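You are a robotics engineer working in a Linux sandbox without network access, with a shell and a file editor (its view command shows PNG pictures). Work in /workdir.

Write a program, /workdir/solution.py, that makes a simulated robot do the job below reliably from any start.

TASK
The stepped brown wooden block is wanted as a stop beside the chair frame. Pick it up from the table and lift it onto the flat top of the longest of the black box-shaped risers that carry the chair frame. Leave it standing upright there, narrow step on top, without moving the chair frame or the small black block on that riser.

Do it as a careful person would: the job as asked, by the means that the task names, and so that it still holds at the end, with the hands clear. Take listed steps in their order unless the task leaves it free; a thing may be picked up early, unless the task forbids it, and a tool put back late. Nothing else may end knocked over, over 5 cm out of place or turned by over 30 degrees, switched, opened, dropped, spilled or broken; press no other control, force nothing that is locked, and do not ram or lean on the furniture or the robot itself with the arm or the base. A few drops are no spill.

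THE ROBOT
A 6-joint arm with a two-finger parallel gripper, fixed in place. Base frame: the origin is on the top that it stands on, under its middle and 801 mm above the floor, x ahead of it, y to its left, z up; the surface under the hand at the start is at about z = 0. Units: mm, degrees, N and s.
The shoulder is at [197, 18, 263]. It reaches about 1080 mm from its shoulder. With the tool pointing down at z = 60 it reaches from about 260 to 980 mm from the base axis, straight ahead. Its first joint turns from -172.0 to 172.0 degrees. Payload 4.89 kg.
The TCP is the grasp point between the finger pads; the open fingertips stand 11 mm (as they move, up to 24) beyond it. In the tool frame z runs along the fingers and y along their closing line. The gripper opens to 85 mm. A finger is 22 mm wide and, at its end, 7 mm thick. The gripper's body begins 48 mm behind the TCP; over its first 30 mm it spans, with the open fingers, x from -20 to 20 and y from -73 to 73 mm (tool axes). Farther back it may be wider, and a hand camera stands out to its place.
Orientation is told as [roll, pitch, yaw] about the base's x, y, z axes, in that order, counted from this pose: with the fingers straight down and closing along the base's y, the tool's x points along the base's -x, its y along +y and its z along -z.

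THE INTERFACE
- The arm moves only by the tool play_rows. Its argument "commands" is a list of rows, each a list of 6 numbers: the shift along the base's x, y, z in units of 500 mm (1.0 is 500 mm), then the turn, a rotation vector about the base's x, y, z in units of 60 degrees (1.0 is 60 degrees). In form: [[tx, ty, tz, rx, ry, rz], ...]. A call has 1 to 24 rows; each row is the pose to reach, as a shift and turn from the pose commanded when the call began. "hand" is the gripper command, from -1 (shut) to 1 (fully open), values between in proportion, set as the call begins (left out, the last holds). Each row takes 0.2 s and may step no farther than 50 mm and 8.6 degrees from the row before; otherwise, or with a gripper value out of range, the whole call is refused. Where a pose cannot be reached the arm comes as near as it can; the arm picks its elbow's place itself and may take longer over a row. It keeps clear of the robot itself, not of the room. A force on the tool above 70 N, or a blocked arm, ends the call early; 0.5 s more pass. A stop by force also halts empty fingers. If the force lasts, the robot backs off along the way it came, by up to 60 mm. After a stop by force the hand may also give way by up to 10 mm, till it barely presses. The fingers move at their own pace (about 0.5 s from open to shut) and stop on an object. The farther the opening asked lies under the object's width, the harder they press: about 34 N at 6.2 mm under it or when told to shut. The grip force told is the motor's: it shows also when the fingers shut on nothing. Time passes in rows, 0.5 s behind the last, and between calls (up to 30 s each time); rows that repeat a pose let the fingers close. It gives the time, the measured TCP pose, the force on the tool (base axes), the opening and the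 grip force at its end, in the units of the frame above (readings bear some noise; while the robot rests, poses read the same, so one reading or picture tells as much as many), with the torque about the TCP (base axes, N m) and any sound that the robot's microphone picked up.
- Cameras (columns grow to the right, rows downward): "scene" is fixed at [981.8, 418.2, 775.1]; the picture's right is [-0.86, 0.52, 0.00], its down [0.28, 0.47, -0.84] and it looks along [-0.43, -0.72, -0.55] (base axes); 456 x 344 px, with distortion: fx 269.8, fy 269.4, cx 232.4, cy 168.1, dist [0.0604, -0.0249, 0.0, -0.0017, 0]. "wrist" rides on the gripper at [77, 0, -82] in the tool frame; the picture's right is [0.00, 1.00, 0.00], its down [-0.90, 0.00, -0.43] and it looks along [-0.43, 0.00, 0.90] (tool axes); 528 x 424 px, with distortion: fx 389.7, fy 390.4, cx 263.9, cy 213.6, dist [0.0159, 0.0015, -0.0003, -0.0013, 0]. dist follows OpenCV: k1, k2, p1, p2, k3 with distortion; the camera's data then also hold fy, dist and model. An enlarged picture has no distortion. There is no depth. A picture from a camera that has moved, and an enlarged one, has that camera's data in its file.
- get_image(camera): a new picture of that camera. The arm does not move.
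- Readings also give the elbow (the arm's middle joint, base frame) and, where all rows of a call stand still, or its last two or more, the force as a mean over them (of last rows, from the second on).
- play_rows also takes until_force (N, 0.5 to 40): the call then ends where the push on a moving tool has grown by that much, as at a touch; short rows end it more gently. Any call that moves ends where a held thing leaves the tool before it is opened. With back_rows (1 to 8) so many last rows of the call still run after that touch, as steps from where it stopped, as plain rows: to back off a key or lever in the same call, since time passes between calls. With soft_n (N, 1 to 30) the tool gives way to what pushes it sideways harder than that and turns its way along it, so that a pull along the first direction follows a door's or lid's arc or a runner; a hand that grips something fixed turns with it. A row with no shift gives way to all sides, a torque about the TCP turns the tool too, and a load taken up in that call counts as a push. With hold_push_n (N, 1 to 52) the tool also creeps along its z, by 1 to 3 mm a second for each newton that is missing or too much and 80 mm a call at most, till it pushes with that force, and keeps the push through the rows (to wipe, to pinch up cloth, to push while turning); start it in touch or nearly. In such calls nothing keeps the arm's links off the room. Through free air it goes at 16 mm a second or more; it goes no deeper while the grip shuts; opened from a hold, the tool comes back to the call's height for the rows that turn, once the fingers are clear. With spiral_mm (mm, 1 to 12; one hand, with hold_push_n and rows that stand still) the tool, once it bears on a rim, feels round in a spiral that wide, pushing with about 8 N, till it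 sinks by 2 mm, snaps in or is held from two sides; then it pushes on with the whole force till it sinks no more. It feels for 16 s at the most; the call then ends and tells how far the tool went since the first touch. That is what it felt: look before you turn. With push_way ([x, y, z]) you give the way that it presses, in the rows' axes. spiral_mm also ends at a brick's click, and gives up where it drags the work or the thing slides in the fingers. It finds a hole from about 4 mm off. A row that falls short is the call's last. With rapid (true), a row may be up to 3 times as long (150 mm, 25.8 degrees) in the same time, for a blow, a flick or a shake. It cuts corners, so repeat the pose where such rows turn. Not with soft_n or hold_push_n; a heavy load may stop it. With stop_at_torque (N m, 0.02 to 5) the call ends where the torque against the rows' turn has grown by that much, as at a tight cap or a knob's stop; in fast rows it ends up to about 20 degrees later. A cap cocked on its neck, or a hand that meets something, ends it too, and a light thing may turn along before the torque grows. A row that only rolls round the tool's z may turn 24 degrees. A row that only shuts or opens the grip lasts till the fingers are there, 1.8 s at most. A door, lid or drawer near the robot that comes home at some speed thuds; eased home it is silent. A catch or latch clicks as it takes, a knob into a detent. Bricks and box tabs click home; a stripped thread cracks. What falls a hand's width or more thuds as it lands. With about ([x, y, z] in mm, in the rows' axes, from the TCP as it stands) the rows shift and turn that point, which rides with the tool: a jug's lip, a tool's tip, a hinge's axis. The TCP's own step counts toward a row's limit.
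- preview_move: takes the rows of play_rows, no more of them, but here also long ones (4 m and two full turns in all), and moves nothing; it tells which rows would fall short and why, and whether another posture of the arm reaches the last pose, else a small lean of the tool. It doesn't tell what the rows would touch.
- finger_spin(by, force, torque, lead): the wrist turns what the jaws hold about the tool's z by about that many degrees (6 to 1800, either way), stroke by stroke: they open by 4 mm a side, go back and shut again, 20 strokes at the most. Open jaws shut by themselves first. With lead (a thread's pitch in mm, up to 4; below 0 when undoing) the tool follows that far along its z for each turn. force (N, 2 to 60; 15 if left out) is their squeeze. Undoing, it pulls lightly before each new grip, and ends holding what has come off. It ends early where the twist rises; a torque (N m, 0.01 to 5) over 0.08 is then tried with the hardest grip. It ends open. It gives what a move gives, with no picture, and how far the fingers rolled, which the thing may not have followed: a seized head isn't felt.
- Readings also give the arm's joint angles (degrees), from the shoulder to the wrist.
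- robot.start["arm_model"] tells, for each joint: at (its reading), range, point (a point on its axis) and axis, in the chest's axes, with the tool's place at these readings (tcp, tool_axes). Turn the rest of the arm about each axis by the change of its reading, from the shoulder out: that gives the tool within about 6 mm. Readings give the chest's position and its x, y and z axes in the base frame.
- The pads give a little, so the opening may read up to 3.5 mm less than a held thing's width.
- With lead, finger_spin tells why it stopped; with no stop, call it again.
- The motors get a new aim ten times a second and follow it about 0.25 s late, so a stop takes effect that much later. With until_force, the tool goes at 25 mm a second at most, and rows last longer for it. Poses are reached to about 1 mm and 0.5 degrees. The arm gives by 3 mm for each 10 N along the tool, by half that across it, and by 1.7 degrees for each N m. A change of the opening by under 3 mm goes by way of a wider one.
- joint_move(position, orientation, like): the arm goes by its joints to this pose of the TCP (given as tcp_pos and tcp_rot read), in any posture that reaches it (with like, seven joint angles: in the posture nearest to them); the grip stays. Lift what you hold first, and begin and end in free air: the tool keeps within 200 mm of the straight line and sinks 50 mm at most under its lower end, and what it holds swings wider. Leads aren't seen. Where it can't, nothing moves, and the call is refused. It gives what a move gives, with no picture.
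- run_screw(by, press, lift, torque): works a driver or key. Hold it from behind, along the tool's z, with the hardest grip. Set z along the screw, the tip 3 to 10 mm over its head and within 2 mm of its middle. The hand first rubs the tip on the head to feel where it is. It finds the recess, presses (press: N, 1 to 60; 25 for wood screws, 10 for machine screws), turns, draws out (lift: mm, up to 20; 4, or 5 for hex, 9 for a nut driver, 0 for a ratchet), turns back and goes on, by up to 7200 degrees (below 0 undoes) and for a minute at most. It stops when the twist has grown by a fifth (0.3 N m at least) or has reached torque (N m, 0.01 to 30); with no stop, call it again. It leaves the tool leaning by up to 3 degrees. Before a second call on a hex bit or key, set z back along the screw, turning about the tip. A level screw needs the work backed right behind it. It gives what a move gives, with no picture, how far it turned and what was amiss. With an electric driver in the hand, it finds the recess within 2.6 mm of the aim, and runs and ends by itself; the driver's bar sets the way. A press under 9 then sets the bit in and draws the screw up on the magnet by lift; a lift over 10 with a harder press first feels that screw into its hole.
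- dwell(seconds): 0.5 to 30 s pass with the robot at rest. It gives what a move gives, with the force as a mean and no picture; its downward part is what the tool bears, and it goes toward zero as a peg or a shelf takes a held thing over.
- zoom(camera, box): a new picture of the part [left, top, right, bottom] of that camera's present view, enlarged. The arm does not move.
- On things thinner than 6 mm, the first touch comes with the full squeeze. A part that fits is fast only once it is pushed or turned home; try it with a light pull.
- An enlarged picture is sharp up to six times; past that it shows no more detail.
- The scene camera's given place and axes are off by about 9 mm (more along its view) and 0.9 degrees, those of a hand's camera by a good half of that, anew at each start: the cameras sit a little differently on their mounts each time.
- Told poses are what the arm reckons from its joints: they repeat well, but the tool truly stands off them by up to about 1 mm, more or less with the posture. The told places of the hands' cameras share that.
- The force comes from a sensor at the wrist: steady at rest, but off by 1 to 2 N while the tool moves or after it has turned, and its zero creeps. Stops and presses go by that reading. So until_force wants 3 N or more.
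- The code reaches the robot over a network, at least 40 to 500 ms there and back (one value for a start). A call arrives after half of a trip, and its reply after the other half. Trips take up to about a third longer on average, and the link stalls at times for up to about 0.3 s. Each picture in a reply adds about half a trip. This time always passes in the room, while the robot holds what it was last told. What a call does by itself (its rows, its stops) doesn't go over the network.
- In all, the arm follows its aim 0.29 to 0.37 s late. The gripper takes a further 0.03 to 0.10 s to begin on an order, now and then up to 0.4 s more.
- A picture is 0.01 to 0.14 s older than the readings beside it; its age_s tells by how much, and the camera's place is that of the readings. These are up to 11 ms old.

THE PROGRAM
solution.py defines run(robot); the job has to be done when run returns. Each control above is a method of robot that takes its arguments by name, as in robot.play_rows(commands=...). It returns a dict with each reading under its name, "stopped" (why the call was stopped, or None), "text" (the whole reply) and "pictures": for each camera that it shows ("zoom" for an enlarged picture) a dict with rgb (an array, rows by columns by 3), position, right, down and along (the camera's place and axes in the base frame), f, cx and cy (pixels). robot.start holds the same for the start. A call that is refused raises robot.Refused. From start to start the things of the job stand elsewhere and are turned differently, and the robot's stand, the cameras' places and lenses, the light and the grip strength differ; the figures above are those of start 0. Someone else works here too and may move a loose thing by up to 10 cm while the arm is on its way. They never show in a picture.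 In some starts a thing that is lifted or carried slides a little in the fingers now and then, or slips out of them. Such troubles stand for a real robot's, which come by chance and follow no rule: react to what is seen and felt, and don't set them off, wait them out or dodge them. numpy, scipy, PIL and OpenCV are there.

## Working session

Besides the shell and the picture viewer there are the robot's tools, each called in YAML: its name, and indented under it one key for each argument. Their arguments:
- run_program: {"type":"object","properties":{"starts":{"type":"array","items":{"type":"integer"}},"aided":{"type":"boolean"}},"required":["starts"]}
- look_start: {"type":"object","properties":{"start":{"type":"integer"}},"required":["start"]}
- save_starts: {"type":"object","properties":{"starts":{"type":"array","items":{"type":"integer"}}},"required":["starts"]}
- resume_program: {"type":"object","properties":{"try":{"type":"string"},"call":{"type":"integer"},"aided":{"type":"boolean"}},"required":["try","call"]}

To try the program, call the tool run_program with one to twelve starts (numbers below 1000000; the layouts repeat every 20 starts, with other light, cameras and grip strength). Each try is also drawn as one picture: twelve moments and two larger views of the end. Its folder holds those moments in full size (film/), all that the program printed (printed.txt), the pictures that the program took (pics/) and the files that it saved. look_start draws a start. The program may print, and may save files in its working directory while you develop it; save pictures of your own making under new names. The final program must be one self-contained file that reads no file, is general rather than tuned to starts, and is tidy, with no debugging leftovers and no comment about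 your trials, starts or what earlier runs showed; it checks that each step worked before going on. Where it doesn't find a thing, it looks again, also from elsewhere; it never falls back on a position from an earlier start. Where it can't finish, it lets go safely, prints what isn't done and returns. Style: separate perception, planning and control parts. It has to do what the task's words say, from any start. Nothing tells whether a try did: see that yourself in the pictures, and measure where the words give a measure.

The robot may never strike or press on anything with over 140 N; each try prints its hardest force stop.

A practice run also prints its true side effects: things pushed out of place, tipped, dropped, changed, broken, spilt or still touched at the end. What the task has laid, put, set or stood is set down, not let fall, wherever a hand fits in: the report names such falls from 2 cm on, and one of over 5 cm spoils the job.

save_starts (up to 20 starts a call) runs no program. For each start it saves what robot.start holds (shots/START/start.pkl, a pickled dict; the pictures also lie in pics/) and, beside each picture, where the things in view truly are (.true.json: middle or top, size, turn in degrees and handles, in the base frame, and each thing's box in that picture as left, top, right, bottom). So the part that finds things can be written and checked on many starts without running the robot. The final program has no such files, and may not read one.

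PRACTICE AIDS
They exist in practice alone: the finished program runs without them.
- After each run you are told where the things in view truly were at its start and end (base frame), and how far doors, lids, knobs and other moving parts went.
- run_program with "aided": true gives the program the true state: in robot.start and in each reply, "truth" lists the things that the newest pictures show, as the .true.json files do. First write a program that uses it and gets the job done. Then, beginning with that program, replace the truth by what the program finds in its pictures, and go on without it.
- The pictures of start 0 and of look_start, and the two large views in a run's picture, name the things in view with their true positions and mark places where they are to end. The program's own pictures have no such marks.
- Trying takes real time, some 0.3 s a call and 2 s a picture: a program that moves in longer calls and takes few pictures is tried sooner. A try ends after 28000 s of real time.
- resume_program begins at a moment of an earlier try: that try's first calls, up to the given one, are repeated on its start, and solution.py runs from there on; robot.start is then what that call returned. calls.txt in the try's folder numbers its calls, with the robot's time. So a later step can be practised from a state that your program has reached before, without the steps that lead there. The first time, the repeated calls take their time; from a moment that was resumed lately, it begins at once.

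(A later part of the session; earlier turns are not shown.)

```bash
cd /workdir/dev/src; cat 0_head.py 1_see.py
```

```text
"""Stand the stepped wooden block on the long riser, beside the chair frame.

The file has five parts: shapes, perception, planning, control and the job itself.
Lengths are in mm and angles in degrees. A pose is a 4 x 4 matrix in the base frame.
Only the shapes of things are known beforehand; where they are is read from pictures.
"""
from collections import namedtuple
from itertools import product

import cv2
import numpy as np
from scipy import ndimage
from scipy.optimize import least_squares
from scipy.spatial.transform import Rotation


class Setback(Exception):
    """A step did not work, but the job may be taken up again."""


class GiveUp(Exception):
    """The job cannot be finished."""


# ======================================================================================
# Shapes
# ======================================================================================

def pose_at(x=0.0, y=0.0, z=0.0, yaw=0.0, pitch=0.0, roll=0.0):
    pose = np.eye(4)
    pose[:3, :3] = Rotation.from_euler("xyz", [roll, pitch, yaw], degrees=True).as_matrix()
    pose[:3, 3] = x, y, z
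    return pose


def level_poses(places):
    """The poses for an array of (x, y, yaw)."""
    places = np.asarray(places, float)
    poses = np.tile(np.eye(4), (len(places), 1, 1))
    poses[:, :3, :3] = Rotation.from_euler("z", places[:, 2:], degrees=True).as_matrix()
    poses[:, :2, 3] = places[:, :2]
    return poses


def carry(pose, points):
    """Points given in the frame of a pose (or of each of many), in the outer frame."""
    points = np.atleast_2d(points)
    return points @ np.swapaxes(pose[..., :3, :3], -1, -2) + pose[..., None, :3, 3]


def difference(start, end):
    """The shift and the rotation vector that lead from one pose to another."""
    turn = Rotation.from_matrix(end[:3, :3] @ start[:3, :3].T).as_rotvec(degrees=True)
    return end[:3, 3] - start[:3, 3], turn


def is_near(one, other, distance, angle):
    shift, turn = difference(one, other)
    return np.linalg.norm(shift) <= distance and np.linalg.norm(turn) <= angle


def lean(pose):
    """The angle between a pose's z axis and the vertical."""
    return np.degrees(np.arccos(np.clip(pose[2, 2], -1, 1)))


def wrap(angle):
    return (angle + 180) % 360 - 180


inverse = np.linalg.inv
CORNER_SIGNS = np.array(list(product((-1, 1), repeat=3)), float)


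class Box:
    """A box, given by the pose of its middle and its size."""

    def __init__(self, pose, size):
        self.pose = pose
        self.half = np.asarray(size, float) / 2

    @classmethod
    def bar(cls, start, end, width, depth, across):
        """A bar from start to end whose width lies along the direction `across`."""
        start, end = np.asarray(start, float), np.asarray(end, float)
        length = np.linalg.norm(end - start)
        x = (end - start) / length
        z = np.cross(x, across)
        z /= np.linalg.norm(z)
        pose = np.eye(4)
        pose[:3] = np.column_stack([x, np.cross(z, x), z, (start + end) / 2])
        return cls(pose, (length, width, depth))

    def at(self, frame):
        return Box(frame @ self.pose, 2 * self.half)

    def corners(self):
        return carry(self.pose, CORNER_SIGNS * self.half)

    def spine(self, count):
        """Points spread along the box's x axis."""
        return carry(self.pose, np.outer(np.linspace(-0.85, 0.85, count), [self.half[0], 0, 0]))

    def local(self, points):
        return (points - self.pose[:3, 3]) @ self.pose[:3, :3]

    def distance(self, points):
        """Distance from the surface, below zero inside."""
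        beyond = np.abs(self.local(points)) - self.half
        return np.linalg.norm(np.maximum(beyond, 0), axis=-1) + np.minimum(beyond.max(-1), 0)

    def hides(self, eye, points):
        """Whether the box lies between the eye and each point."""
        origin = self.local(eye)
        way = self.local(points) - origin + 1e-9
        inner = self.half - 0.5
        a, b = (-inner - origin) / way, (inner - origin) / way
        enters, leaves = np.minimum(a, b).max(-1), np.maximum(a, b).min(-1)
        return (enters < leaves) & (enters < 1) & (leaves > 0)


def spheres_hide(middles, radii, eye, points):
    """Whether any of the spheres lies between the eye and each point."""
    ways = points - eye
    share = np.clip(ways @ (middles - eye).T / (ways ** 2).sum(1, keepdims=True), 0, 1)
    return (np.linalg.norm(eye + share[..., None] * ways[:, None] - middles, axis=-1) < radii).any(1)


# The stepped block: a tall and a low slab side by side, about the middle of their bounds.
BLOCK = Box(np.eye(4), (100, 36, 74))
BLOCK_SLABS = [Box(pose_at(y=9), (100, 18, 74)), Box(pose_at(y=-9, z=-6.5), (100, 18, 61))]
# The ways that it can rest on a level surface.
RESTS = {
    "upright": pose_at(z=37),
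    "on its back": pose_at(z=18, roll=-90),
    "on its front": pose_at(z=18, roll=90),
    "on one end": pose_at(z=50, pitch=90),
    "on the other end": pose_at(z=50, pitch=-90),
    "upside down": pose_at(z=37, roll=180),
}


def rest_of(block):
    return max(RESTS, key=lambda name: RESTS[name][2, :3] @ block[2, :3])


# The long riser and the small black block, each about the middle of its footprint.
RISER_HEIGHT = 160
RISER = Box(pose_at(z=RISER_HEIGHT / 2), (376, 270, RISER_HEIGHT))
BLACK_BLOCK = Box(pose_at(z=RISER_HEIGHT + 18), (54, 36, 36))

# The chair frame on its side: x runs from its back to its front, y toward its feet.
SEAT_CORNERS = [(-138, 45, 173), (241, 47, 177), (205, 49, 558), (-156, 46, 483)]
SEAT_RAILS = [Box.bar(a, b, 47, 20, (0, 1, 0))
              for a, b in zip(SEAT_CORNERS, SEAT_CORNERS[1:] + SEAT_CORNERS[:1])]
CHAIR_POSTS = [Box.bar(a, b, 28, 29, (0, 0, 1)) for a, b in [
    ((208, 40, 557), (208, 472, 557)), ((239, 40, 175), (241, 472, 175)),
    ((-160, 110, 486), (-214, 468, 472)), ((-132, 110, 180), (-186, 463, 174)),
    ((-164, -20, 480), (-238, -466, 466)), ((-136, -20, 180), (-203, -463, 173))]]
CHAIR_HULL = [Box(pose_at(12, 243, 366), (494, 462, 412)),
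              Box(pose_at(-196, -230, 328, yaw=-8), (90, 490, 336))]
# About where the risers must stand to carry the chair frame, in the chair's own frame.
RISER_UNDER_CHAIR = pose_at(127, -30, yaw=-11)
SMALL_RISERS = [Box(pose_at(-188, -386, 80, yaw=-11), (194, 180, RISER_HEIGHT)),
                Box(pose_at(-135, 197, 80, yaw=-11), (218, 242, RISER_HEIGHT))]

# The robot: its tool, the camera on it, and the fixed parts of its stand.
TOOL_DOWN = np.diag([-1.0, 1.0, -1.0, 1.0])
CAMERA_ON_TOOL = np.array([77.0, 0.0, -82.0])
CAMERA_SLANT = 25.4
FULL_OPENING = 85.0
BASE_PLATE = Box(pose_at(0, -60, 50), (335, 345, 100))
MAST_PLACE, MAST_RADIUS = np.array([-115.0, -180.0]), 30.0
MAST_HEAD = Box(pose_at(-80, -220, 880), (150, 150, 130))


# ======================================================================================
# Perception
# ======================================================================================

Bench = namedtuple("Bench", "chair riser black_block")
Sighting = namedtuple("Sighting", "score pose")

ON_SURFACE = np.eye(6)[[0, 1, 5]]   # the freedom of a resting thing: x, y and yaw
IN_FINGERS = np.diag([1, 0.15, 1, 0.08, 1, 0.05])   # that of a held thing, in tool axes
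NEARLY_LEVEL = np.diag([1, 1, 1, 0.12, 0.12, 1])   # that seen through a camera set askew


def best_first(sightings):
    return sorted(sightings, key=lambda sighting: -sighting.score)


def levelled(pose):
    return pose_at(*pose[:2, 3], yaw=np.degrees(np.arctan2(pose[1, 0], pose[0, 0])))


def nudge(change):
    """The pose for a small shift and rotation vector."""
    pose = np.eye(4)
    pose[:3, :3] = cv2.Rodrigues(np.radians(change[3:]))[0]
    pose[:3, 3] = change[:3]
    return pose


class Picture:
    """An undistorted picture, with its colours taken relative to the dark grey table."""

    def __init__(self, data, robot_spheres):
        self.told = np.eye(4)
        self.told[:3] = np.column_stack([data[key] for key in ("right", "down", "along", "position")])
        self.pose = self.told
        self.focal = np.array([data["f"], data.get("fy", data["f"])])
        self.centre = np.array([data["cx"], data["cy"]])
        self.size = np.array(data["rgb"].shape[1::-1])
        lens = np.vstack([np.column_stack([np.diag(self.focal), self.centre]), [0, 0, 1]])
        maps = cv2.initUndistortRectifyMap(lens, np.array(data.get("dist", [0] * 5), float), None,
                                           lens, tuple(self.size.tolist()), cv2.CV_32F)
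        rgb = cv2.remap(np.float32(data["rgb"]), *maps, cv2.INTER_LINEAR, None, cv2.BORDER_REPLICATE)
        levels = np.log(cv2.GaussianBlur(rgb, (0, 0), 0.7) + 4)
        grey = levels[np.abs(levels[..., 0] - levels[..., 2]) < 0.3]
        grey = grey if len(grey) > 1000 else levels.reshape(-1, 3)
        low, high = np.percentile(grey.mean(1), [15, 45])
        levels -= np.median(grey[(grey.mean(1) >= low) & (grey.mean(1) <= high)], 0)
        self.light = levels.mean(2)
        self.warmth = levels[..., 0] - levels[..., 2]
        self.redness = levels[..., 0] - levels[..., 1]
        self.brown = (self.warmth > 0.4) & (self.warmth < 0.78) & (self.redness > 0.14) & (self.light > -1.1)
        middles, radii = robot_spheres
        outside = np.linalg.norm(middles - self.eye, axis=1) > radii + 10
        self.robot = middles[outside], radii[outside]
        self._slopes = {}

    @property
    def eye(self):
        return self.pose[:3, 3]

    def project(self, points):
        local = (points - self.eye) @ self.pose[:3, :3]
        return self.centre + self.focal * local[..., :2] / np.maximum(local[..., 2:], 1)

    def on_level(self, pixels, height):
        """Where the rays through these pixels meet a level plane."""
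        flat = (np.asarray(pixels, float) - self.centre) / self.focal
        rays = flat @ self.pose[:3, :2].T + self.pose[:3, 2]
        return self.eye + rays * (height - self.eye[2]) / np.minimum(rays[..., 2:], -1e-3)

    def scale(self, point):
        """Pixels to the mm at that point."""
        return self.focal[0] / max((point - self.eye) @ self.pose[:3, 2], 1)

    def holds(self, pixels):
        return ((pixels > 3) & (pixels < self.size - 4)).all(-1)

    def shows(self, points, boxes=()):
        """Whether points are in the picture, hidden neither by the robot nor by the boxes."""
        seen = self.holds(self.project(points)) & ~spheres_hide(*self.robot, self.eye, points)
        for box in boxes:
            seen &= ~box.hides(self.eye, points)
        return seen

    @staticmethod
    def read(layer, pixels):
        return ndimage.map_coordinates(layer, [pixels[..., 1], pixels[..., 0]], order=1)

    def edge_normals(self, points, onward):
        pixels = self.project(points)
        along = self.project(onward) - pixels
        along /= np.linalg.norm(along, axis=-1, keepdims=True) + 1e-9
        return pixels, along[..., ::-1] * [1, -1]

    def edge_strength(self, pixels, normals, blur):
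        """The step in brightness and colour across an edge with these normals."""
        if blur not in self._slopes:
            self._slopes[blur] = [[2.5 * blur * ndimage.gaussian_filter(layer, blur, order)
                                   for order in ((0, 1), (1, 0))]
                                  for layer in (self.light, np.maximum(self.warmth, 0.1))]
        strength = 0
        for slopes in self._slopes[blur]:
            dx, dy = (self.read(slope, pixels) for slope in slopes)
            across = np.abs(dx * normals[..., 0] + dy * normals[..., 1])
            along = np.abs(dx * normals[..., 1] - dy * normals[..., 0])
            strength = strength + np.maximum(across - 1.5 * along, 0)
        return strength


class Outline:
    """Points along the edges of a thing made of boxes, for matching it to pictures."""

    def __init__(self, boxes, samples):
        self.boxes = boxes
        self.samples = np.array(samples)
        self.points, self.onward, *beside = np.swapaxes(self.samples, 0, 1)
        self.faces = [points - self.points for points in beside]

    @classmethod
    def of(cls, boxes, spacing):
        samples = []
        for box, axis, a, b in product(boxes, range(3), (-1, 1), (-1, 1)):
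            way, first, second = np.roll(np.eye(3), -axis, 0)
            count = max(2, int(2 * box.half[axis] / spacing))
            for share in (2 * np.arange(count) + 1) / count - 1:
                point = (share * way + a * first + b * second) * box.half
                samples.append(carry(box.pose, point + [0 * way, way, a * first, b * second]))
        return cls(boxes, samples)

    def visible_part(self, picture, pose, others=()):
        screens = [*others, *(box.at(pose) for box in self.boxes)]
        return Outline(self.boxes, self.samples[picture.shows(carry(pose, self.points), screens)])

    def support(self, picture, poses, blur):
        """For each pose, from 0 to 1, how well the picture's edges bear it out."""
        points = carry(poses, self.points)
        pixels, normals = picture.edge_normals(points, carry(poses, self.onward))
        to_eye = (picture.eye - points) @ poses[:, :3, :3]
        facing = np.any([(to_eye * face).sum(-1) > 0 for face in self.faces], 0)
        strength = np.tanh(picture.edge_strength(pixels, normals, blur) / 0.15)
        return (strength * facing).sum(-1) / np.maximum(facing.sum(-1), 1)

    def rate(self, picture, pose, others=()):
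        """The same for one pose, leaving out what is hidden."""
        part = self.visible_part(picture, pose, others)
        return part.support(picture, pose[None], 1.0)[0] * min(1, 6 * len(part.points) / len(self.points))

    def search(self, pictures, poses, blur):
        """The best borne out of many poses."""
        parts = np.array_split(poses, len(poses) // 1000 + 1)
        scores = np.mean([np.concatenate([self.support(picture, part, blur) for part in parts])
                          for picture in pictures], 0)
        return Sighting(scores.max(), poses[scores.argmax()])

    def match(self, picture, pose, reach, others=()):
        """Pair the visible points with edges up to `reach` pixels away.
        Gives a function that tells the misses, in weighted pixels, for a pose."""
        part = self.visible_part(picture, pose, others)
        pixels, normals = picture.edge_normals(carry(pose, part.points), carry(pose, part.onward))
        offsets = np.linspace(-reach, reach, 25)
        strength = picture.edge_strength(pixels + offsets[:, None, None] * normals, normals, 1.0)
        best = (strength * np.exp(-(offsets[:, None] / reach) ** 2 / 2)).argmax(0)
        found = pixels + offsets[best, None] * normals
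        weight = np.tanh(strength.max(0) / 0.15)
        return lambda at: weight * ((picture.project(carry(at, part.points)) - found) * normals).sum(1)

    def refine(self, pictures, pose, reaches, others=(), freedom=ON_SURFACE, axes=np.eye(3)):
        """Settle a pose onto the edges, moving it only as `freedom` allows along the axes."""
        for reach in reaches:
            pivot = pose.copy()
            pivot[:3, :3] = axes
            rest = inverse(pivot) @ pose
            matches = [self.match(picture, pose, reach, others) for picture in pictures]

            def misses(change):
                moved = pivot @ nudge(change @ freedom) @ rest
                return np.concatenate([change / 10] + [match(moved) for match in matches])

            fit = least_squares(misses, np.zeros(len(freedom)), loss="cauchy", f_scale=reach / 3,
                                max_nfev=8)
            pose = pivot @ nudge(fit.x @ freedom) @ rest
        return pose


BLOCK_OUTLINE = Outline.of(BLOCK_SLABS, 4)
RISER_OUTLINE = Outline.of([RISER], 10)
BLACK_BLOCK_OUTLINE = Outline.of([BLACK_BLOCK], 9)
SEAT_OUTLINE = Outline.of(SEAT_RAILS[:2], 20)
BENCH_OUTLINE = Outline.of([*SEAT_RAILS, *CHAIR_POSTS, RISER.at(RISER_UNDER_CHAIR), *SMALL_RISERS], 45)


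def poses_around(pose, reach, step, swing, turn):
    shifts = np.arange(-reach, reach + 1e-6, step)
    return pose @ level_poses(list(product(shifts, shifts, np.arange(-swing, swing + 1e-6, turn))))


def chair_cues(picture):
    """Pale wood along the seat rails, dark bars along the posts and black where the risers
    stand: for each, its weight, how far every pixel looks like it, and its points on the chair."""
    pixels_a_mm = picture.focal[0] / np.linalg.norm(picture.eye - [0, 0, 300])
    wide, slack = (np.ones((2 * int(mm * pixels_a_mm) + 1,) * 2, np.uint8) for mm in (38, 9))
    thin_warm = cv2.morphologyEx(picture.warmth, cv2.MORPH_TOPHAT, wide)
    thin_dark = cv2.morphologyEx(picture.light, cv2.MORPH_BLACKHAT, wide)
    wood = np.clip((thin_warm - 0.1) / 0.12, 0, 1) * (picture.light > 0.1) * (picture.warmth > 0.17)
    bars = np.clip(thin_dark / 0.6, 0.3, 1) * (picture.light < 0.35)
    black = np.clip((-0.2 - picture.light) / 0.5, 0, 1)
    layers = [cv2.dilate(wood, slack), cv2.dilate(bars, slack), black]
    for layer, (middle, radius) in product(layers, zip(*picture.robot)):
        if picture.holds(picture.project(middle)):
            cv2.circle(layer, np.int32(picture.project(middle)).tolist(),
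                       int(0.8 * radius * picture.scale(middle)), 0.45, -1)
    risers = [RISER.at(RISER_UNDER_CHAIR), *SMALL_RISERS]
    points = [np.vstack([bar.spine(9) for bar in SEAT_RAILS]),
              np.vstack([bar.spine(7) for bar in CHAIR_POSTS]),
              np.vstack([carry(box.pose, CORNER_SIGNS[::2] * box.half * 0.7) for box in risers])]
    return list(zip((0.45, 0.3, 0.25), layers, points))


def vote_for_chair(picture, cues, pitch):
    """Try every place and turn around the robot, as if the camera were pitched by so much."""
    step, count, pad = 15, 141, 40
    line = step * (np.arange(count + 2 * pad) - count // 2 - pad)
    ground = np.stack(np.meshgrid(line, line, [0], indexing="ij"), -1)[:, :, 0]
    turns = level_poses([(0, 0, yaw) for yaw in range(0, 360, 3)])
    votes = np.zeros((len(turns), count, count), np.float32)
    for weight, layer, points in cues:
        for point in points:
            pixels = picture.project(ground + [0, 0, point[2]]) + picture.focal * [0, np.radians(pitch)]
            plan = picture.read(layer, pixels) * weight / len(points)
            for vote, (i, j) in zip(votes, np.rint(carry(turns, point)[:, 0, :2] / step).astype(int) + pad):
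                vote += plan[i:i + count, j:j + count]
    peaks = np.argwhere(votes == ndimage.maximum_filter(votes, 9, mode=("wrap", "nearest", "nearest")))
    return [Sighting(votes[k, i, j], pose_at(line[i + pad], line[j + pad]) @ turns[k])
            for k, i, j in peaks[np.argsort(-votes[tuple(peaks.T)])[:3]]]


def find_chair(picture):
    """Likely poses of the chair frame in a picture of the room, the best first."""
    cues = chair_cues(picture)
    found = []
    for pitch in (0, -1.2, 1.2):
        for vote, guess in vote_for_chair(picture, cues, pitch):
            support, pose = settle_chair(picture, guess)
            found.append(Sighting(support * vote ** 0.5, pose))
    return best_first(found)


def settle_chair(picture, pose):
    """Fit the chair frame to the edges. Its height is left free, so that its distance
    follows from its size in the picture rather than from the camera's uncertain pitch."""
    sight = pose[:3, 3] + [0, 0, 330] - picture.eye
    ways = np.array([sight / np.linalg.norm(sight), picture.pose[:3, 0], picture.pose[:3, 1]])
    shifts = np.array(list(product(range(-125, 126, 25), *[range(-16, 17, 8)] * 2))) @ ways
    poses = np.repeat(poses_around(pose, 0, 1, 6, 2)[None], len(shifts), 0)
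    poses[..., :3, 3] += shifts[:, None]
    pose = BENCH_OUTLINE.visible_part(picture, pose).search([picture], np.concatenate(poses), 1.5).pose
    pose = BENCH_OUTLINE.refine([picture], pose, (3, 2, 2), freedom=NEARLY_LEVEL)
    return Sighting(BENCH_OUTLINE.rate(picture, pose), levelled(pose))


def chair_bars(chair):
    return [bar.at(chair) for bar in SEAT_RAILS + CHAIR_POSTS]


def find_riser(picture, chair):
    """The long riser in a close picture, near where the chair frame needs it."""
    poses = poses_around(chair @ RISER_UNDER_CHAIR, 102, 6, 8, 2)
    pose = RISER_OUTLINE.search([picture], poses, 3.0).pose
    pose = RISER_OUTLINE.refine([picture], pose, (8, 6, 4, 3), chair_bars(chair), NEARLY_LEVEL)
    return Sighting(RISER_OUTLINE.rate(picture, pose, chair_bars(chair)), pose)


class Mount:
    """How the hand's camera sits on its mount, learnt from things seen from several sides."""

    def __init__(self):
        self.offset = np.eye(4)
        self.pictures = []
        self.things = []

    def learn(self, outline, resting, pictures, seeming, others=()):
        """Take in a thing that rests near a pose and seems to be at a slightly different one
        in each picture. Gives its pose once the camera's offset explains the differences."""
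        matches = [outline.match(picture, pose, 2.5, others) for picture, pose in zip(pictures, seeming)]
        self.things.append((resting, matches))
        self.pictures += pictures

        def poses(change):
            return [pose_at(*pose[:3, 3]) @ nudge(shift @ ON_SURFACE) @ pose_at(*-pose[:3, 3]) @ pose
                    for (pose, _), shift in zip(self.things, change[6:].reshape(-1, 3))]

        def misses(change):
            self.offset = nudge(change[:6])
            for picture in self.pictures:
                picture.pose = picture.told @ self.offset
            edges = np.concatenate([match(pose) for pose, (_, matches) in zip(poses(change), self.things)
                                    for match in matches])
            return np.r_[change[:6] / [3, 3, 4, 0.35, 0.35, 0.35], edges / (1 + edges ** 2) ** 0.25]

        change = least_squares(misses, np.zeros(6 + 3 * len(self.things)), max_nfev=60).x
        misses(change)
        return poses(change)[-1]


def find_seat(pictures, riser):
    """The chair frame, by the seat rails that stand on the riser."""
    chair = riser @ inverse(RISER_UNDER_CHAIR)
    return SEAT_OUTLINE.search(pictures, poses_around(chair, 24, 3, 4, 1), 2.0)


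def find_black_block(pictures, riser, chair):
    """The small black block, anywhere on the riser in front of the chair frame."""
    poses = riser @ level_poses(list(product(range(-170, 171, 5), range(-120, 121, 5), range(0, 180, 15))))
    poses = poses[(inverse(chair) @ poses)[:, 1, 3] < -15]
    light = np.mean([picture.read(picture.light, picture.project(carry(poses, BLACK_BLOCK.spine(3)))).max(1)
                     for picture in pictures], 0)
    pose = BLACK_BLOCK_OUTLINE.search(pictures, poses[light < np.median(light) + 0.3], 2.0).pose
    pose = BLACK_BLOCK_OUTLINE.refine(pictures, pose, (4, 2))
    return Sighting(np.mean([BLACK_BLOCK_OUTLINE.rate(picture, pose) for picture in pictures]), pose)


def brown_patches(picture, height=0):
    """Places of brown patches that could be the block at this height, the likeliest first."""
    _, labels, stats, middles = cv2.connectedComponentsWithStats(np.uint8(picture.brown))
    patches = []
    for label in 1 + np.flatnonzero(stats[1:, cv2.CC_STAT_AREA] > 20):
        place = picture.on_level(middles[label], height + 33)
        area = stats[label, cv2.CC_STAT_AREA] / picture.scale(place) ** 2
        if area > 700 and np.hypot(*place[:2]) < 1100:
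            off_colour = abs(np.median(picture.warmth[labels == label]) - 0.56) / 0.06
            patches.append(Sighting(-off_colour - 1.5 * abs(np.log(area / 6500)), pose_at(*place)))
    return best_first(patches)


def silhouette(picture, block, shrink):
    mask = np.zeros(picture.brown[::shrink, ::shrink].shape, np.uint8)
    for slab in BLOCK_SLABS:
        corners = np.clip(picture.project(slab.at(block).corners()), -3000, 3000)
        cv2.fillConvexPoly(mask, cv2.convexHull(np.int32(16 * corners / shrink)), 1, shift=4)
    return mask


def overlap(picture, block, others=()):
    """From 0 to 1, how well the block's silhouette agrees with the brown in the picture."""
    inside, brown = silhouette(picture, block, 2), picture.brown[::2, ::2]
    around = cv2.dilate(inside, np.ones((13, 13), np.uint8)) > 0
    bare = picture.on_level(2 * np.argwhere((inside > 0) & ~brown)[:, ::-1], block[2, 3])
    return (brown & (inside > 0)).sum() / ((brown & around).sum() + picture.shows(bare, others).sum() + 30)


def rate_block(picture, block, others=()):
    return overlap(picture, block, others) * BLOCK_OUTLINE.rate(picture, block, others)


def block_guesses(picture, place, height):
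    """The rests and turns of the block whose silhouettes best fit the brown near a place."""
    shrink, reach = 3, 20
    known = np.float32(picture.brown[::shrink, ::shrink])
    brown, bare = np.pad(known, reach), np.pad(1 - known, reach)
    guesses = []
    for rest, yaw in product(RESTS.values(), range(0, 360, 10)):
        block = pose_at(*place[:2], height, yaw=yaw) @ rest
        inside = silhouette(picture, block, shrink)
        around = cv2.dilate(inside, np.ones((13, 13), np.uint8))
        x, y, wide, high = cv2.boundingRect(around)
        if not wide:
            continue
        window = np.s_[y:y + high + 2 * reach, x:x + wide + 2 * reach]
        hit, spill, lack = (
            cv2.matchTemplate(layer[window], np.float32(shape[y:y + high, x:x + wide]), cv2.TM_CCORR)
            for layer, shape in ((brown, inside), (brown, around), (bare, inside)))
        _, score, _, shift = cv2.minMaxLoc(hit / (spill + lack + 10))
        pixel = picture.project(block[:3, 3]) + shrink * (np.array(shift) - reach)
        block[:3, 3] = picture.on_level(pixel, block[2, 3])
        guesses.append(Sighting(score, block))
    return distinct(best_first(guesses), 25)[:7]


def distinct(sightings, angle):
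    kept = []
    for sighting in sightings[:60]:
        if not any(is_near(sighting.pose, other.pose, 20, angle) for other in kept):
            kept.append(sighting)
    return kept


def settle_block(pictures, block, others=()):
    block = BLOCK_OUTLINE.refine(pictures, block, (9, 5, 3), others)
    return Sighting(np.mean([rate_block(picture, block, others) for picture in pictures]), block)


def seeming_block(picture, block, others=()):
    """Where one picture, whose camera may sit a little askew, has a block known to be near a pose."""
    part = BLOCK_OUTLINE.visible_part(picture, block, others)
    block = part.search([picture], poses_around(np.eye(4), 21, 3, 0, 1) @ block, 3.0).pose
    block = BLOCK_OUTLINE.refine([picture], block, (7, 4, 3), others, NEARLY_LEVEL)
    return Sighting(rate_block(picture, block, others), block)


def find_block(picture, supports):
    """Poses of the block, on the table or on one of the boxes, the best first."""
    found = []
    for support in (None, *supports):
        height = 0 if support is None else support.pose[2, 3] + support.half[2]
        for _, patch in brown_patches(picture, height)[:2]:
            place = patch[:3, 3]
            if support is None and any(box.hides(picture.eye, place + [0, 0, 10]) for box in supports):
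                continue
            if support is None or support.distance(np.r_[place[:2], height]) < 15:
                found += [settle_block([picture], guess, supports)
                          for score, guess in block_guesses(picture, place, height) if score > 0.5]
    return distinct(best_first(found), 10)


def find_held_block(picture, tool, grip):
    """The block between the fingers, where it may have slid or swung from the planned grip."""
    slips = np.array([pose_at(x, 0, z, pitch=pitch) for x, z, pitch
                      in product(range(-24, 25, 4), range(-4, 33, 4), range(-30, 31, 5))])
    planned = tool @ inverse(grip)
    slipped = BLOCK_OUTLINE.visible_part(picture, planned).search([picture], tool @ slips @ inverse(grip), 4.0)
    found = []
    for block, credit in ((planned, 0.04), (slipped.pose, 0)):
        block = BLOCK_OUTLINE.refine([picture], block, (12, 8, 5, 3), (), IN_FINGERS, tool[:3, :3])
        found.append(Sighting(rate_block(picture, block) + credit, block))
    return best_first(found)[0]


def unlike_table(picture, block):
    """The pixels that show neither bare table nor the block."""
    odd = np.uint8((picture.light > 0.45) | (np.abs(picture.warmth) > 0.2))
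    odd[cv2.dilate(silhouette(picture, block, 1), np.ones((13, 13), np.uint8)) > 0] = 0
    return cv2.morphologyEx(odd, cv2.MORPH_OPEN, np.ones((5, 5), np.uint8))


def find_loose_things(picture, block, known):
    """Boxes for the small things that stand on the table around the block."""
    _, _, stats, middles = cv2.connectedComponentsWithStats(unlike_table(picture, block))
    things = []
    for (x, y, wide, high, count), middle in zip(stats[1:], middles[1:]):
        place = picture.on_level(middle, 25)
        side = np.sqrt(count) / picture.scale(place)
        whole = picture.holds(np.array([(x, y), (x + wide, y + high)])).all()
        if whole and 18 < side < 90 and picture.shows(place[None], known)[0]:
            things.append(Box(pose_at(*place), (0.75 * side, 0.75 * side, 50)))
    return things


def find_free_places(picture, block, known):
    """Places (x, y) on the table that the picture shows to be bare for a good way around."""
    odd = np.float32(unlike_table(picture, block))
    disc = np.array([(x, y, 0) for x, y in product(range(-75, 76, 15), repeat=2) if np.hypot(x, y) < 80])
    places = []
    for shift in product(range(-240, 241, 40), repeat=2):
        points = disc + np.r_[block[:2, 3] + shift, 0]
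        seen = picture.shows(points, known)
        if seen.mean() > 0.93 and not picture.read(odd, picture.project(points[seen])).any():
            places.append(block[:2, 3] + shift)
    return places
```

```bash
cd /workdir/dev/src; cat 2_plan.py 3_control.py
```

```text
# ======================================================================================
# Planning
# ======================================================================================

ENDS = ("on one end", "on the other end")
# The block is too long to be held by its ends, so from lying it gets upright by way of an end.
NEXT_RESTS = {name: ("upright",) if name in ("upright", *ENDS) else ENDS for name in RESTS}


def tool_spheres(gap):
    """Spheres (x, y, z, radius) in the tool frame that cover the hand at this opening."""
    spheres = [(0, 0, z, 44) for z in (-257, -215, -175, -135, -100)]
    spheres += [(84, 0, -95, 28), (-54, 0, -95, 32), (0, 0, -70, 22)]
    for side in (-1, 1):
        spheres += [(0, side * (gap / 4 + 28), -60, 24), (0, side * (gap / 2 + 14), -30, 17),
                    (0, side * (gap / 2 + 6), -8, 12), (0, side * (gap / 2 + 5), 12 - gap / 8, 11)]
    return np.array(spheres, float)


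def held_spheres(grip):
    """The same for the hand and the block; a grip is the tool's pose in the block's frame."""
    middles = carry(inverse(grip), np.array(list(product((-42, 0, 42), (-10, 10), (-29, 29)))))
    return np.vstack([tool_spheres(grip_width(grip)), np.column_stack([middles, [9] * len(middles)])])


def grip_width(grip):
    return 2 * BLOCK.half[np.abs(grip[:3, 1]).argmax()]


def grip_opening(grip):
    return min(grip_width(grip) + 26, FULL_OPENING)


def in_plane(seen, planned):
    """The seen grip, departing from the planned one only as the flat pads allow."""
    shift, turn = difference(np.eye(4), inverse(seen) @ planned)
    return planned @ inverse(pose_at(shift[0], 0, shift[2], pitch=turn[1]))


def grips_between(rest, next_rest, tilts, offset=0):
    """Grips that serve in both rests, leaning by one of the tilts in each: the fingers close
    level and reach toward the block's middle as far as the palm and the surface allow."""
    rests = np.array([RESTS[rest], RESTS[next_rest]])
    angles = {(quarter + side * tilt) % 360
              for quarter, side, tilt in product(range(0, 360, 90), (-1, 1), tilts)}
    palm = np.array([(x, 0, -48) for x in range(-20, 21, 4)])
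    grips = []
    for roll, yaw, angle in product((0, 90), (0, 180), sorted(angles)):
        grip = pose_at(x=offset, roll=roll) @ pose_at(yaw=yaw, pitch=angle) @ TOOL_DOWN
        if any(abs(tool[2, 1]) > 0.01 or round(180 - lean(tool)) not in tilts for tool in rests @ grip):
            continue
        reach = 24 - 13 * (grip_width(grip) / FULL_OPENING) ** 2.3
        tips = np.array([(-11, 0, reach), (11, 0, reach)])
        while BLOCK.distance(carry(grip, palm)).min() < 7 or carry(rests @ grip, tips)[..., 2].min() < 3.5:
            grip = grip @ pose_at(z=-1)
        grips.append(grip)
    return grips


def backed_off(tool):
    """The pose from which the fingers come in along their own direction."""
    return tool @ pose_at(z=-85)


def raised(pose, height=45):
    return pose_at(z=height) @ pose


def spot_worth(spots, bench):
    """How good poses of the block on the riser are: well inside its edges, clear of the chair
    frame and the black block, and beside the frame rather than out past its end."""
    foot = carry(spots, np.array(list(product((-50, -25, 0, 25, 50), (-18, 0, 18), [-30]))))
    inside = RISER.half[:2] - np.abs(RISER.at(bench.riser).local(foot)[..., :2])
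    along, toward, _ = carry(inverse(bench.chair), foot).T
    margin = np.min([inside.min((1, 2)) + 10, -toward.max(0) - 20,
                     BLACK_BLOCK.at(bench.black_block).distance(foot).min(1) + 8], 0)
    past_frame = np.maximum(along.max(0) - (SEAT_CORNERS[1][0] - 10), 0)
    return np.where(margin > 20, np.minimum(margin, 36) - 1.1 * past_frame, -np.inf)


class Arm:
    """The arm's kinematics and outline. Joint angles come as arrays of N x 6."""

    def __init__(self, start):
        model = start["arm_model"]
        chest = np.eye(4)
        chest[:3] = np.column_stack([*start["chest axes"], start["chest position"]])
        self.moving = [i for i, axis in enumerate(model["axis"]) if np.any(axis)]
        self.zero = np.array(model["at"])[self.moving]
        self.limits = np.array(model["range"])[self.moving]
        self.points = carry(chest, np.array(model["point"])[self.moving])
        self.axes = np.array(model["axis"])[self.moving] @ chest[:3, :3].T
        self.axes /= np.linalg.norm(self.axes, axis=1, keepdims=True)
        tool = np.eye(4)
        tool[:3] = np.column_stack([*model["tool_axes"], model["tcp"]])
        self.tool = chest @ tool

    def forward(self, joints):
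        """The tool's poses, and the point and the axis of every joint."""
        joints = np.atleast_2d(joints)
        frame = np.tile(np.eye(4), (len(joints), 1, 1))
        points, axes = [], []
        for point, axis, angle in zip(self.points, self.axes, (joints - self.zero).T):
            points.append(carry(frame, point)[:, 0])
            axes.append(frame[:, :3, :3] @ axis)
            step = np.tile(np.eye(4), (len(joints), 1, 1))
            step[:, :3, :3] = Rotation.from_rotvec(np.outer(angle, axis), degrees=True).as_matrix()
            step[:, :3, 3] = point - step[:, :3, :3] @ point
            frame = frame @ step
        return frame @ self.tool, np.stack(points, 1), np.stack(axes, 1)

    def solve(self, poses, seeds=None):
        """Joint angles, elbow up, for these tool poses, and which poses are in reach."""
        poses = np.reshape(poses, (-1, 4, 4))
        joints = self._seeds(poses) if seeds is None else np.array(seeds, float, ndmin=2)
        for _ in range(14):
            tools, points, axes = self.forward(joints)
            turn = Rotation.from_matrix(poses[:, :3, :3] @ tools[:, :3, :3].swapaxes(1, 2))
            error = np.hstack([(poses - tools)[:, :3, 3] / 300, turn.as_rotvec()])
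            levers = np.cross(axes, tools[:, None, :3, 3] - points) / 300
            effect = np.concatenate([levers, axes], 2)
            step = np.linalg.solve(effect @ effect.swapaxes(1, 2) + 1e-3 * np.eye(6),
                                   effect @ error[..., None])[..., 0]
            joints += np.degrees(step / np.maximum(1, np.abs(step).max(1, keepdims=True) / 0.4))
        if seeds is None:
            joints[:, [0, 5]] = wrap(joints[:, [0, 5]])
        inside = (joints > self.limits[:, 0] + 4) & (joints < self.limits[:, 1] - 4)
        supple = (joints[:, 2] > 15) & (np.abs(joints[:, 4] - 90) < 70)
        return joints, (np.abs(error).max(1) < 0.003) & inside.all(1) & supple

    def _seeds(self, poses):
        way = poses[:, :2, 3] - 240 * poses[:, :2, 2] - self.points[0, :2]
        heading = np.degrees(np.arctan2(way[:, 1], way[:, 0])) - 20
        yaw = np.degrees(np.arctan2(-poses[:, 0, 1], poses[:, 1, 1]))
        seeds = np.tile([0.0, 0, 110, 110, 90, 0], (len(poses), 1))
        seeds[:, 0], seeds[:, 5] = heading, wrap(heading - yaw)
        return seeds

    def spheres(self, joints, on_tool):
        """Middles and radii of spheres covering the trunk, the forearm and the tool."""
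        tools, points, axes = self.forward(joints)
        base, shoulder, elbow, wrist, knuckle, _ = points.swapaxes(0, 1)
        side, twist = axes[:, 1], axes[:, 4]

        def links(*specs):
            middles = [np.linspace(a, b, count, axis=1) for a, b, count, _ in specs]
            return np.concatenate(middles, 1), np.concatenate([[r] * n for _, _, n, r in specs])

        trunk = links((base - [0, 0, 100], base + [0, 0, 15], 3, 64),
                      (base + 50 * side, shoulder + 20 * side, 3, 64),
                      (shoulder, elbow + 131 * side, 9, 50))
        forearm = links((elbow + 12 * side, elbow + 145 * side, 5, 62), (elbow, wrist, 9, 44),
                        (wrist - 15 * side, knuckle, 4, 44),
                        (knuckle + 18 * twist, knuckle - 60 * twist, 3, 44))
        return trunk, forearm, (carry(tools, on_tool[:, :3]), on_tool[:, 3])


class Planner:
    """Chooses poses and routes that keep the arm off the known things and off itself."""

    ROOMY = 45.0        # more clearance than this is of no further worth
    TIGHT = 10.0        # less than this is not accepted
    SELF_BONUS = 5.0    # the robot's own parts are known better than the room
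    LEVEL_BONUS = 14.0  # and so are the heights of the table and the riser
    BEST_SPOT = 71.0    # the most that a spot on the riser can be worth
    LOW_THINGS = Box(np.eye(4), (4000, 4000, 50))   # routes keep over what may lie on the table

    def __init__(self, arm):
        self.arm = arm
        self.fixtures = []
        self.spots = None
        self.random = np.random.default_rng(0)

    def furnish(self, bench, doubt=0):
        """Keep off the chair frame and the risers, whose places are uncertain by `doubt`."""
        boxes = [box.at(bench.chair) for box in CHAIR_HULL + SMALL_RISERS]
        boxes.append(RISER.at(raised(bench.riser, -self.LEVEL_BONUS)))
        if bench.black_block is not None:
            boxes.append(BLACK_BLOCK.at(bench.black_block))
        self.fixtures = [Box(box.pose, 2 * (box.half + [doubt, doubt, 0])) for box in boxes]
        self.spots = None

    def clearance(self, joints, on_tool, loose=()):
        """The least distance from anything, for each set of joint angles."""
        trunk, forearm, tool = self.arm.spheres(joints, on_tool)
        middles = np.concatenate([trunk[0], forearm[0], tool[0]], 1)
        radii = np.concatenate([trunk[1], forearm[1], tool[1]])
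        room = [box.distance(middles) - radii for box in (*self.fixtures, *loose)]
        apart = np.linalg.norm(tool[0][:, :, None] - trunk[0][:, None], axis=-1)
        own = [(apart - trunk[1]).min(2) - tool[1], BASE_PLATE.distance(tool[0]) - tool[1],
               np.linalg.norm(middles[..., :2] - MAST_PLACE, axis=-1) - MAST_RADIUS - radii,
               MAST_HEAD.distance(middles) - radii]
        table = (middles[..., 2] - radii).min(1) + self.LEVEL_BONUS
        return np.min([table] + [gaps.min(1) for gaps in room]
                      + [gaps.min(1) + self.SELF_BONUS for gaps in own], 0)

    def route(self, start, goal, on_tool, loose=()):
        """Tool poses along a smooth way between two sets of joint angles, or None.

        The straight way in joint space is bent by a few waves, which leave the tool's
        lean as it is, till it has as much room as its two ends allow."""
        def paths(bends, count):
            t = np.linspace(0, 1, count)
            waves = np.sin(np.pi * np.outer(t, [1, 2, 3]))
            mixes = np.array([[1, 0, 0, 0, 0, 0], [0, 1, 0, 1, 0, 0], [0, 0, 1, 1, 0, 0]])
            return start + np.outer(t, goal - start) + waves @ bends @ mixes

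        loose = [*loose, self.LOW_THINGS]
        ends = self.clearance(np.array([start, goal]), on_tool, loose)

        def judge(bends, count):
            joints = paths(bends, count)
            flat = joints.reshape(-1, 6)
            room = self.clearance(flat, on_tool, loose).reshape(-1, count)
            places = self.arm.forward(flat)[0][:, :3, 3].reshape(-1, count, 3)
            wanted = np.full(room.shape, self.ROOMY)
            for end, index in zip(ends, (0, -1)):
                away = np.linalg.norm(places - places[:, [index]], axis=-1)
                wanted = np.minimum(wanted, end + 0.1 * away)
            lack = np.maximum(wanted - room, 0)
            length = np.linalg.norm(np.diff(places, axis=1), axis=-1).sum(1)
            beyond = np.abs(joints - np.clip(joints, *self.arm.limits.T)).max((1, 2))
            return length + 15 * lack.max(1) + 15 * lack.mean(1) + 200 * beyond, lack.max(1), room

        best, spread = np.zeros((3, 3)), np.outer([14.0, 7, 4], [0.6, 1, 1])
        if judge(best[None], 40)[1][0] > 3:
            for _ in range(7):
                bends = best + spread * self.random.standard_normal((40, 3, 3))
                bends[0] = best
                order = np.argsort(judge(bends, 24)[0])
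                best, spread = bends[order[0]], 0.3 * spread + 0.6 * bends[order[:8]].std(0)
        if judge(best[None], 80)[2].min() < min(self.TIGHT, ends.min() - 3):
            return None
        return self.arm.forward(paths(best, 240))[0]

    def room_at(self, stages, loose=()):
        """For rival moves, each a run of stages (tool poses, spheres on the tool): their least
        clearance, which is -inf if out of reach, and their joint angles at the first stage."""
        least, first, joints = np.inf, None, None
        for poses, on_tool in stages:
            joints, reached = self.arm.solve(poses, joints)
            first = joints if first is None else first
            room = self.clearance(joints, on_tool, loose)
            least = np.minimum(least, np.where(reached, room, -np.inf))
        return least, first

    @staticmethod
    def strain(joints):
        """The cost of an elbow that juts out behind the robot and of a wrist near its stop."""
        return np.maximum(-25 - joints[:, 1], 0) + 0.2 * np.maximum(np.abs(joints[:, 5]) - 130, 0)

    def view(self, joints, points, distance, slants, on_tool, loose=(), unlike=()):
        """A tool pose from which the hand's camera sees the points well, or None.
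        It is turned away from the poses `unlike`, so that it shows something new."""
        target = np.mean(points, 0)
        poses = []
        for heading, slant, far in product(range(0, 360, 15), slants, (1, 1.25)):
            eye = carry(pose_at(*target, yaw=heading, pitch=-slant), [0, 0, far * distance])[0]
            poses.append(pose_at(*eye, yaw=heading, pitch=CAMERA_SLANT - slant - 5) @ TOOL_DOWN
                         @ pose_at(*-CAMERA_ON_TOOL))
        poses = np.array(poses)
        room, goals = self.room_at([(poses, on_tool)], loose)
        worth = np.minimum(room, 70) - 0.06 * np.abs(goals - joints).max(1) - self.strain(goals)
        worth[room < self.TIGHT] = -np.inf
        middles, radii = self.arm.spheres(goals, on_tool)[0]
        for i in np.flatnonzero(np.isfinite(worth)):
            worth[i] += 120 * self._in_sight(poses[i], points, middles[i], radii).mean()
            for other in unlike:
                worth[i] -= 0.6 * max(0, 70 - np.linalg.norm(difference(other, poses[i])[1]))
        return poses[worth.argmax()] if np.isfinite(worth.max()) else None

    def _in_sight(self, tool, points, middles, radii):
        camera = tool @ pose_at(*CAMERA_ON_TOOL, pitch=-CAMERA_SLANT)
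        up, right, depth = carry(inverse(camera), points).T
        seen = (np.abs(up) < 0.5 * depth) & (np.abs(right) < 0.63 * depth)
        seen &= (up > -0.12 * depth) | (np.abs(right) < 0.33 * depth)
        eye = camera[:3, 3]
        for box in self.fixtures:
            seen &= ~box.hides(eye, points)
        return seen & ~spheres_hide(middles, radii, eye, points)

    def handling(self, blocks, grip, loose=()):
        """How well the block can be taken or left with this grip at each of the poses (-inf
        where not at all), and the joint angles there."""
        tools, hand = np.reshape(blocks, (-1, 4, 4)) @ grip, tool_spheres(grip_opening(grip))
        room, joints = self.room_at([(tools, hand), (raised(tools), hand), (backed_off(tools), hand)], loose)
        return np.where(room < self.TIGHT, -np.inf, np.minimum(room, 35) - self.strain(joints)), joints

    def grip_and_spot(self, block, bench, loose):
        """How to hold the upright block and where to stand it on the riser, or None."""
        for offset in (0, -24, 24):
            options = []
            for tilt in (0, 15, 25, 32, 40):
                for grip in grips_between("upright", "upright", [tilt], offset):
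                    taking = self.handling(block, grip, loose)[0][0]
                    camera_low = grip[2, 0] < -0.01
                    options.append((0.4 * taking - 0.25 * tilt - 6 * camera_low, grip))
            best, plan = -np.inf, None
            for merit, grip in sorted(options, key=lambda option: -option[0]):
                if merit + self.BEST_SPOT > best:
                    spot, worth = self.spot(grip, bench)
                    if merit + worth > best:
                        best, plan = merit + worth, (grip, spot)
            if plan:
                return plan
        return None

    def spot(self, grip, bench):
        """The best pose for the block on the riser when it is held so, and its worth."""
        if self.spots is None:
            places = list(product(range(-150, 151, 6), range(-102, 103, 6), range(0, 360, 10)))
            spots = bench.riser @ level_poses(places) @ raised(RESTS["upright"], RISER_HEIGHT)
            self.spots = spots[np.argsort(-spot_worth(spots, bench))[:1200]]
        worth = spot_worth(self.spots, bench) + self.handling(self.spots, grip)[0]
        return self.spots[worth.argmax()], worth.max()

    def turn_over(self, block, places, loose):
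        """A grip, and a pose at one of the free places on the table, that bring the block a
        step nearer to upright, or else to where there is room for that. None if there is none."""
        rest = rest_of(block)
        points = np.column_stack([places, np.full(len(places), 30)])
        openness = np.min([box.distance(points) for box in (*self.fixtures, *loose, BASE_PLATE)], 0)
        appeal = 0.15 * np.minimum(openness, 180) - 0.04 * np.linalg.norm(points - block[:3, 3], axis=1)
        chosen = []
        for i in np.argsort(-appeal):
            if openness[i] > 75 and all(np.linalg.norm(points[i] - points[j]) > 60 for j in chosen):
                chosen.append(i)
        if not chosen:
            return None
        which, yaws = np.array(list(product(chosen[:6], range(0, 360, 20)))).T
        frames = level_poses(np.column_stack([points[which, :2], yaws]))

        for next_rests, tilts in ((set(NEXT_RESTS[rest]) - {rest}, (37, 45, 53)), ({rest}, (0, 20, 40))):
            best, plan = -np.inf, None
            for next_rest in sorted(next_rests):
                targets = frames @ RESTS[next_rest]
                onward = np.max([self.handling(targets, grip, loose)[0] for after in NEXT_RESTS[next_rest]
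                                 for grip in grips_between(next_rest, after, [32 if after == next_rest else 45])], 0)
                for grip in grips_between(rest, next_rest, tilts):
                    taking, start = self.handling(block, grip, loose)
                    if np.isfinite(taking[0]):
                        leaving, goals = self.handling(targets, grip, loose)
                        worth = (taking + leaving + onward + appeal[which] - 0.08 * np.abs(goals - start).max(1)
                                 - 0.5 * np.linalg.norm(grip[:3, 3]))
                        if worth.max() > best:
                            best, plan = worth.max(), (grip, targets[worth.argmax()])
            if plan:
                return plan
        return None


# ======================================================================================
# Control
# ======================================================================================

class Hand:
    """Moves the tool, works the fingers and keeps the newest readings."""

    CALL_LIMIT = 500

    def __init__(self, robot, arm):
        self.robot = robot
        self.arm = arm
        self.reading = robot.start
        self.calls = 0

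    @property
    def pose(self):
        roll, pitch, yaw = self.reading["tcp_rot"]
        return pose_at(*self.reading["tcp_pos"], yaw, pitch, roll) @ TOOL_DOWN

    @property
    def joints(self):
        return np.array(self.reading["joint angles"], float)[self.arm.moving]

    @property
    def gap(self):
        return self.reading["finger_gap"]

    def call(self, name, **arguments):
        self.calls += 1
        if self.calls == self.CALL_LIMIT:
            raise GiveUp("too many steps were needed")
        try:
            return getattr(self.robot, name)(**arguments)
        except self.robot.Refused as refusal:
            raise Setback(f"the robot refused a call: {refusal}") from refusal

    def play(self, poses, **options):
        """Run through the poses in one call. Tells why it was stopped, or None."""
        steps = [difference(self.pose, pose) for pose in poses]
        rows = [np.r_[shift / 500, turn / 60].tolist() for shift, turn in steps]
        self.reading = self.call("play_rows", commands=rows, **options)
        return self.reading["stopped"]

    def follow(self, path, pace):
        """Go along a dense path at `pace` mm a row, easing in and out. Tells if it arrived."""
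        steps = [difference(a, b) for a, b in zip(path, path[1:])]
        effort = np.cumsum([0] + [max(np.linalg.norm(shift) / pace, np.linalg.norm(turn) / 6)
                                  for shift, turn in steps])
        legs = max(1, int(np.ceil(effort[-1] / 21)))
        strides = np.r_[0.5, np.ones(max(0, int(np.ceil(effort[-1] / legs)) - 1)), 0.5]
        for leg in range(legs):
            marks = (leg + np.cumsum(strides) / strides.sum()) * effort[-1] / legs
            poses = [path[np.abs(effort - mark).argmin()] for mark in marks]
            if self.play(poses) or not is_near(self.pose, poses[-1], 8, 3):
                return False
        return True

    def slide(self, goal, pace=20, **options):
        """A short straight move. Tells why it was stopped, or None."""
        start = self.pose
        shift, turn = difference(start, goal)
        count = max(np.linalg.norm(shift) / pace, np.linalg.norm(turn) / 6)
        poses = []
        for share in np.linspace(0, 1, int(np.clip(np.ceil(count), 1, 24)) + 1)[1:]:
            pose = start.copy()
            pose[:3, :3] = Rotation.from_rotvec(share * turn, degrees=True).as_matrix() @ start[:3, :3]
            pose[:3, 3] += share * shift
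            poses.append(pose)
        return self.play(poses, **options)

    def set_opening(self, gap):
        self.play([self.pose] * 3, hand=float(2 * gap / FULL_OPENING - 1))
```

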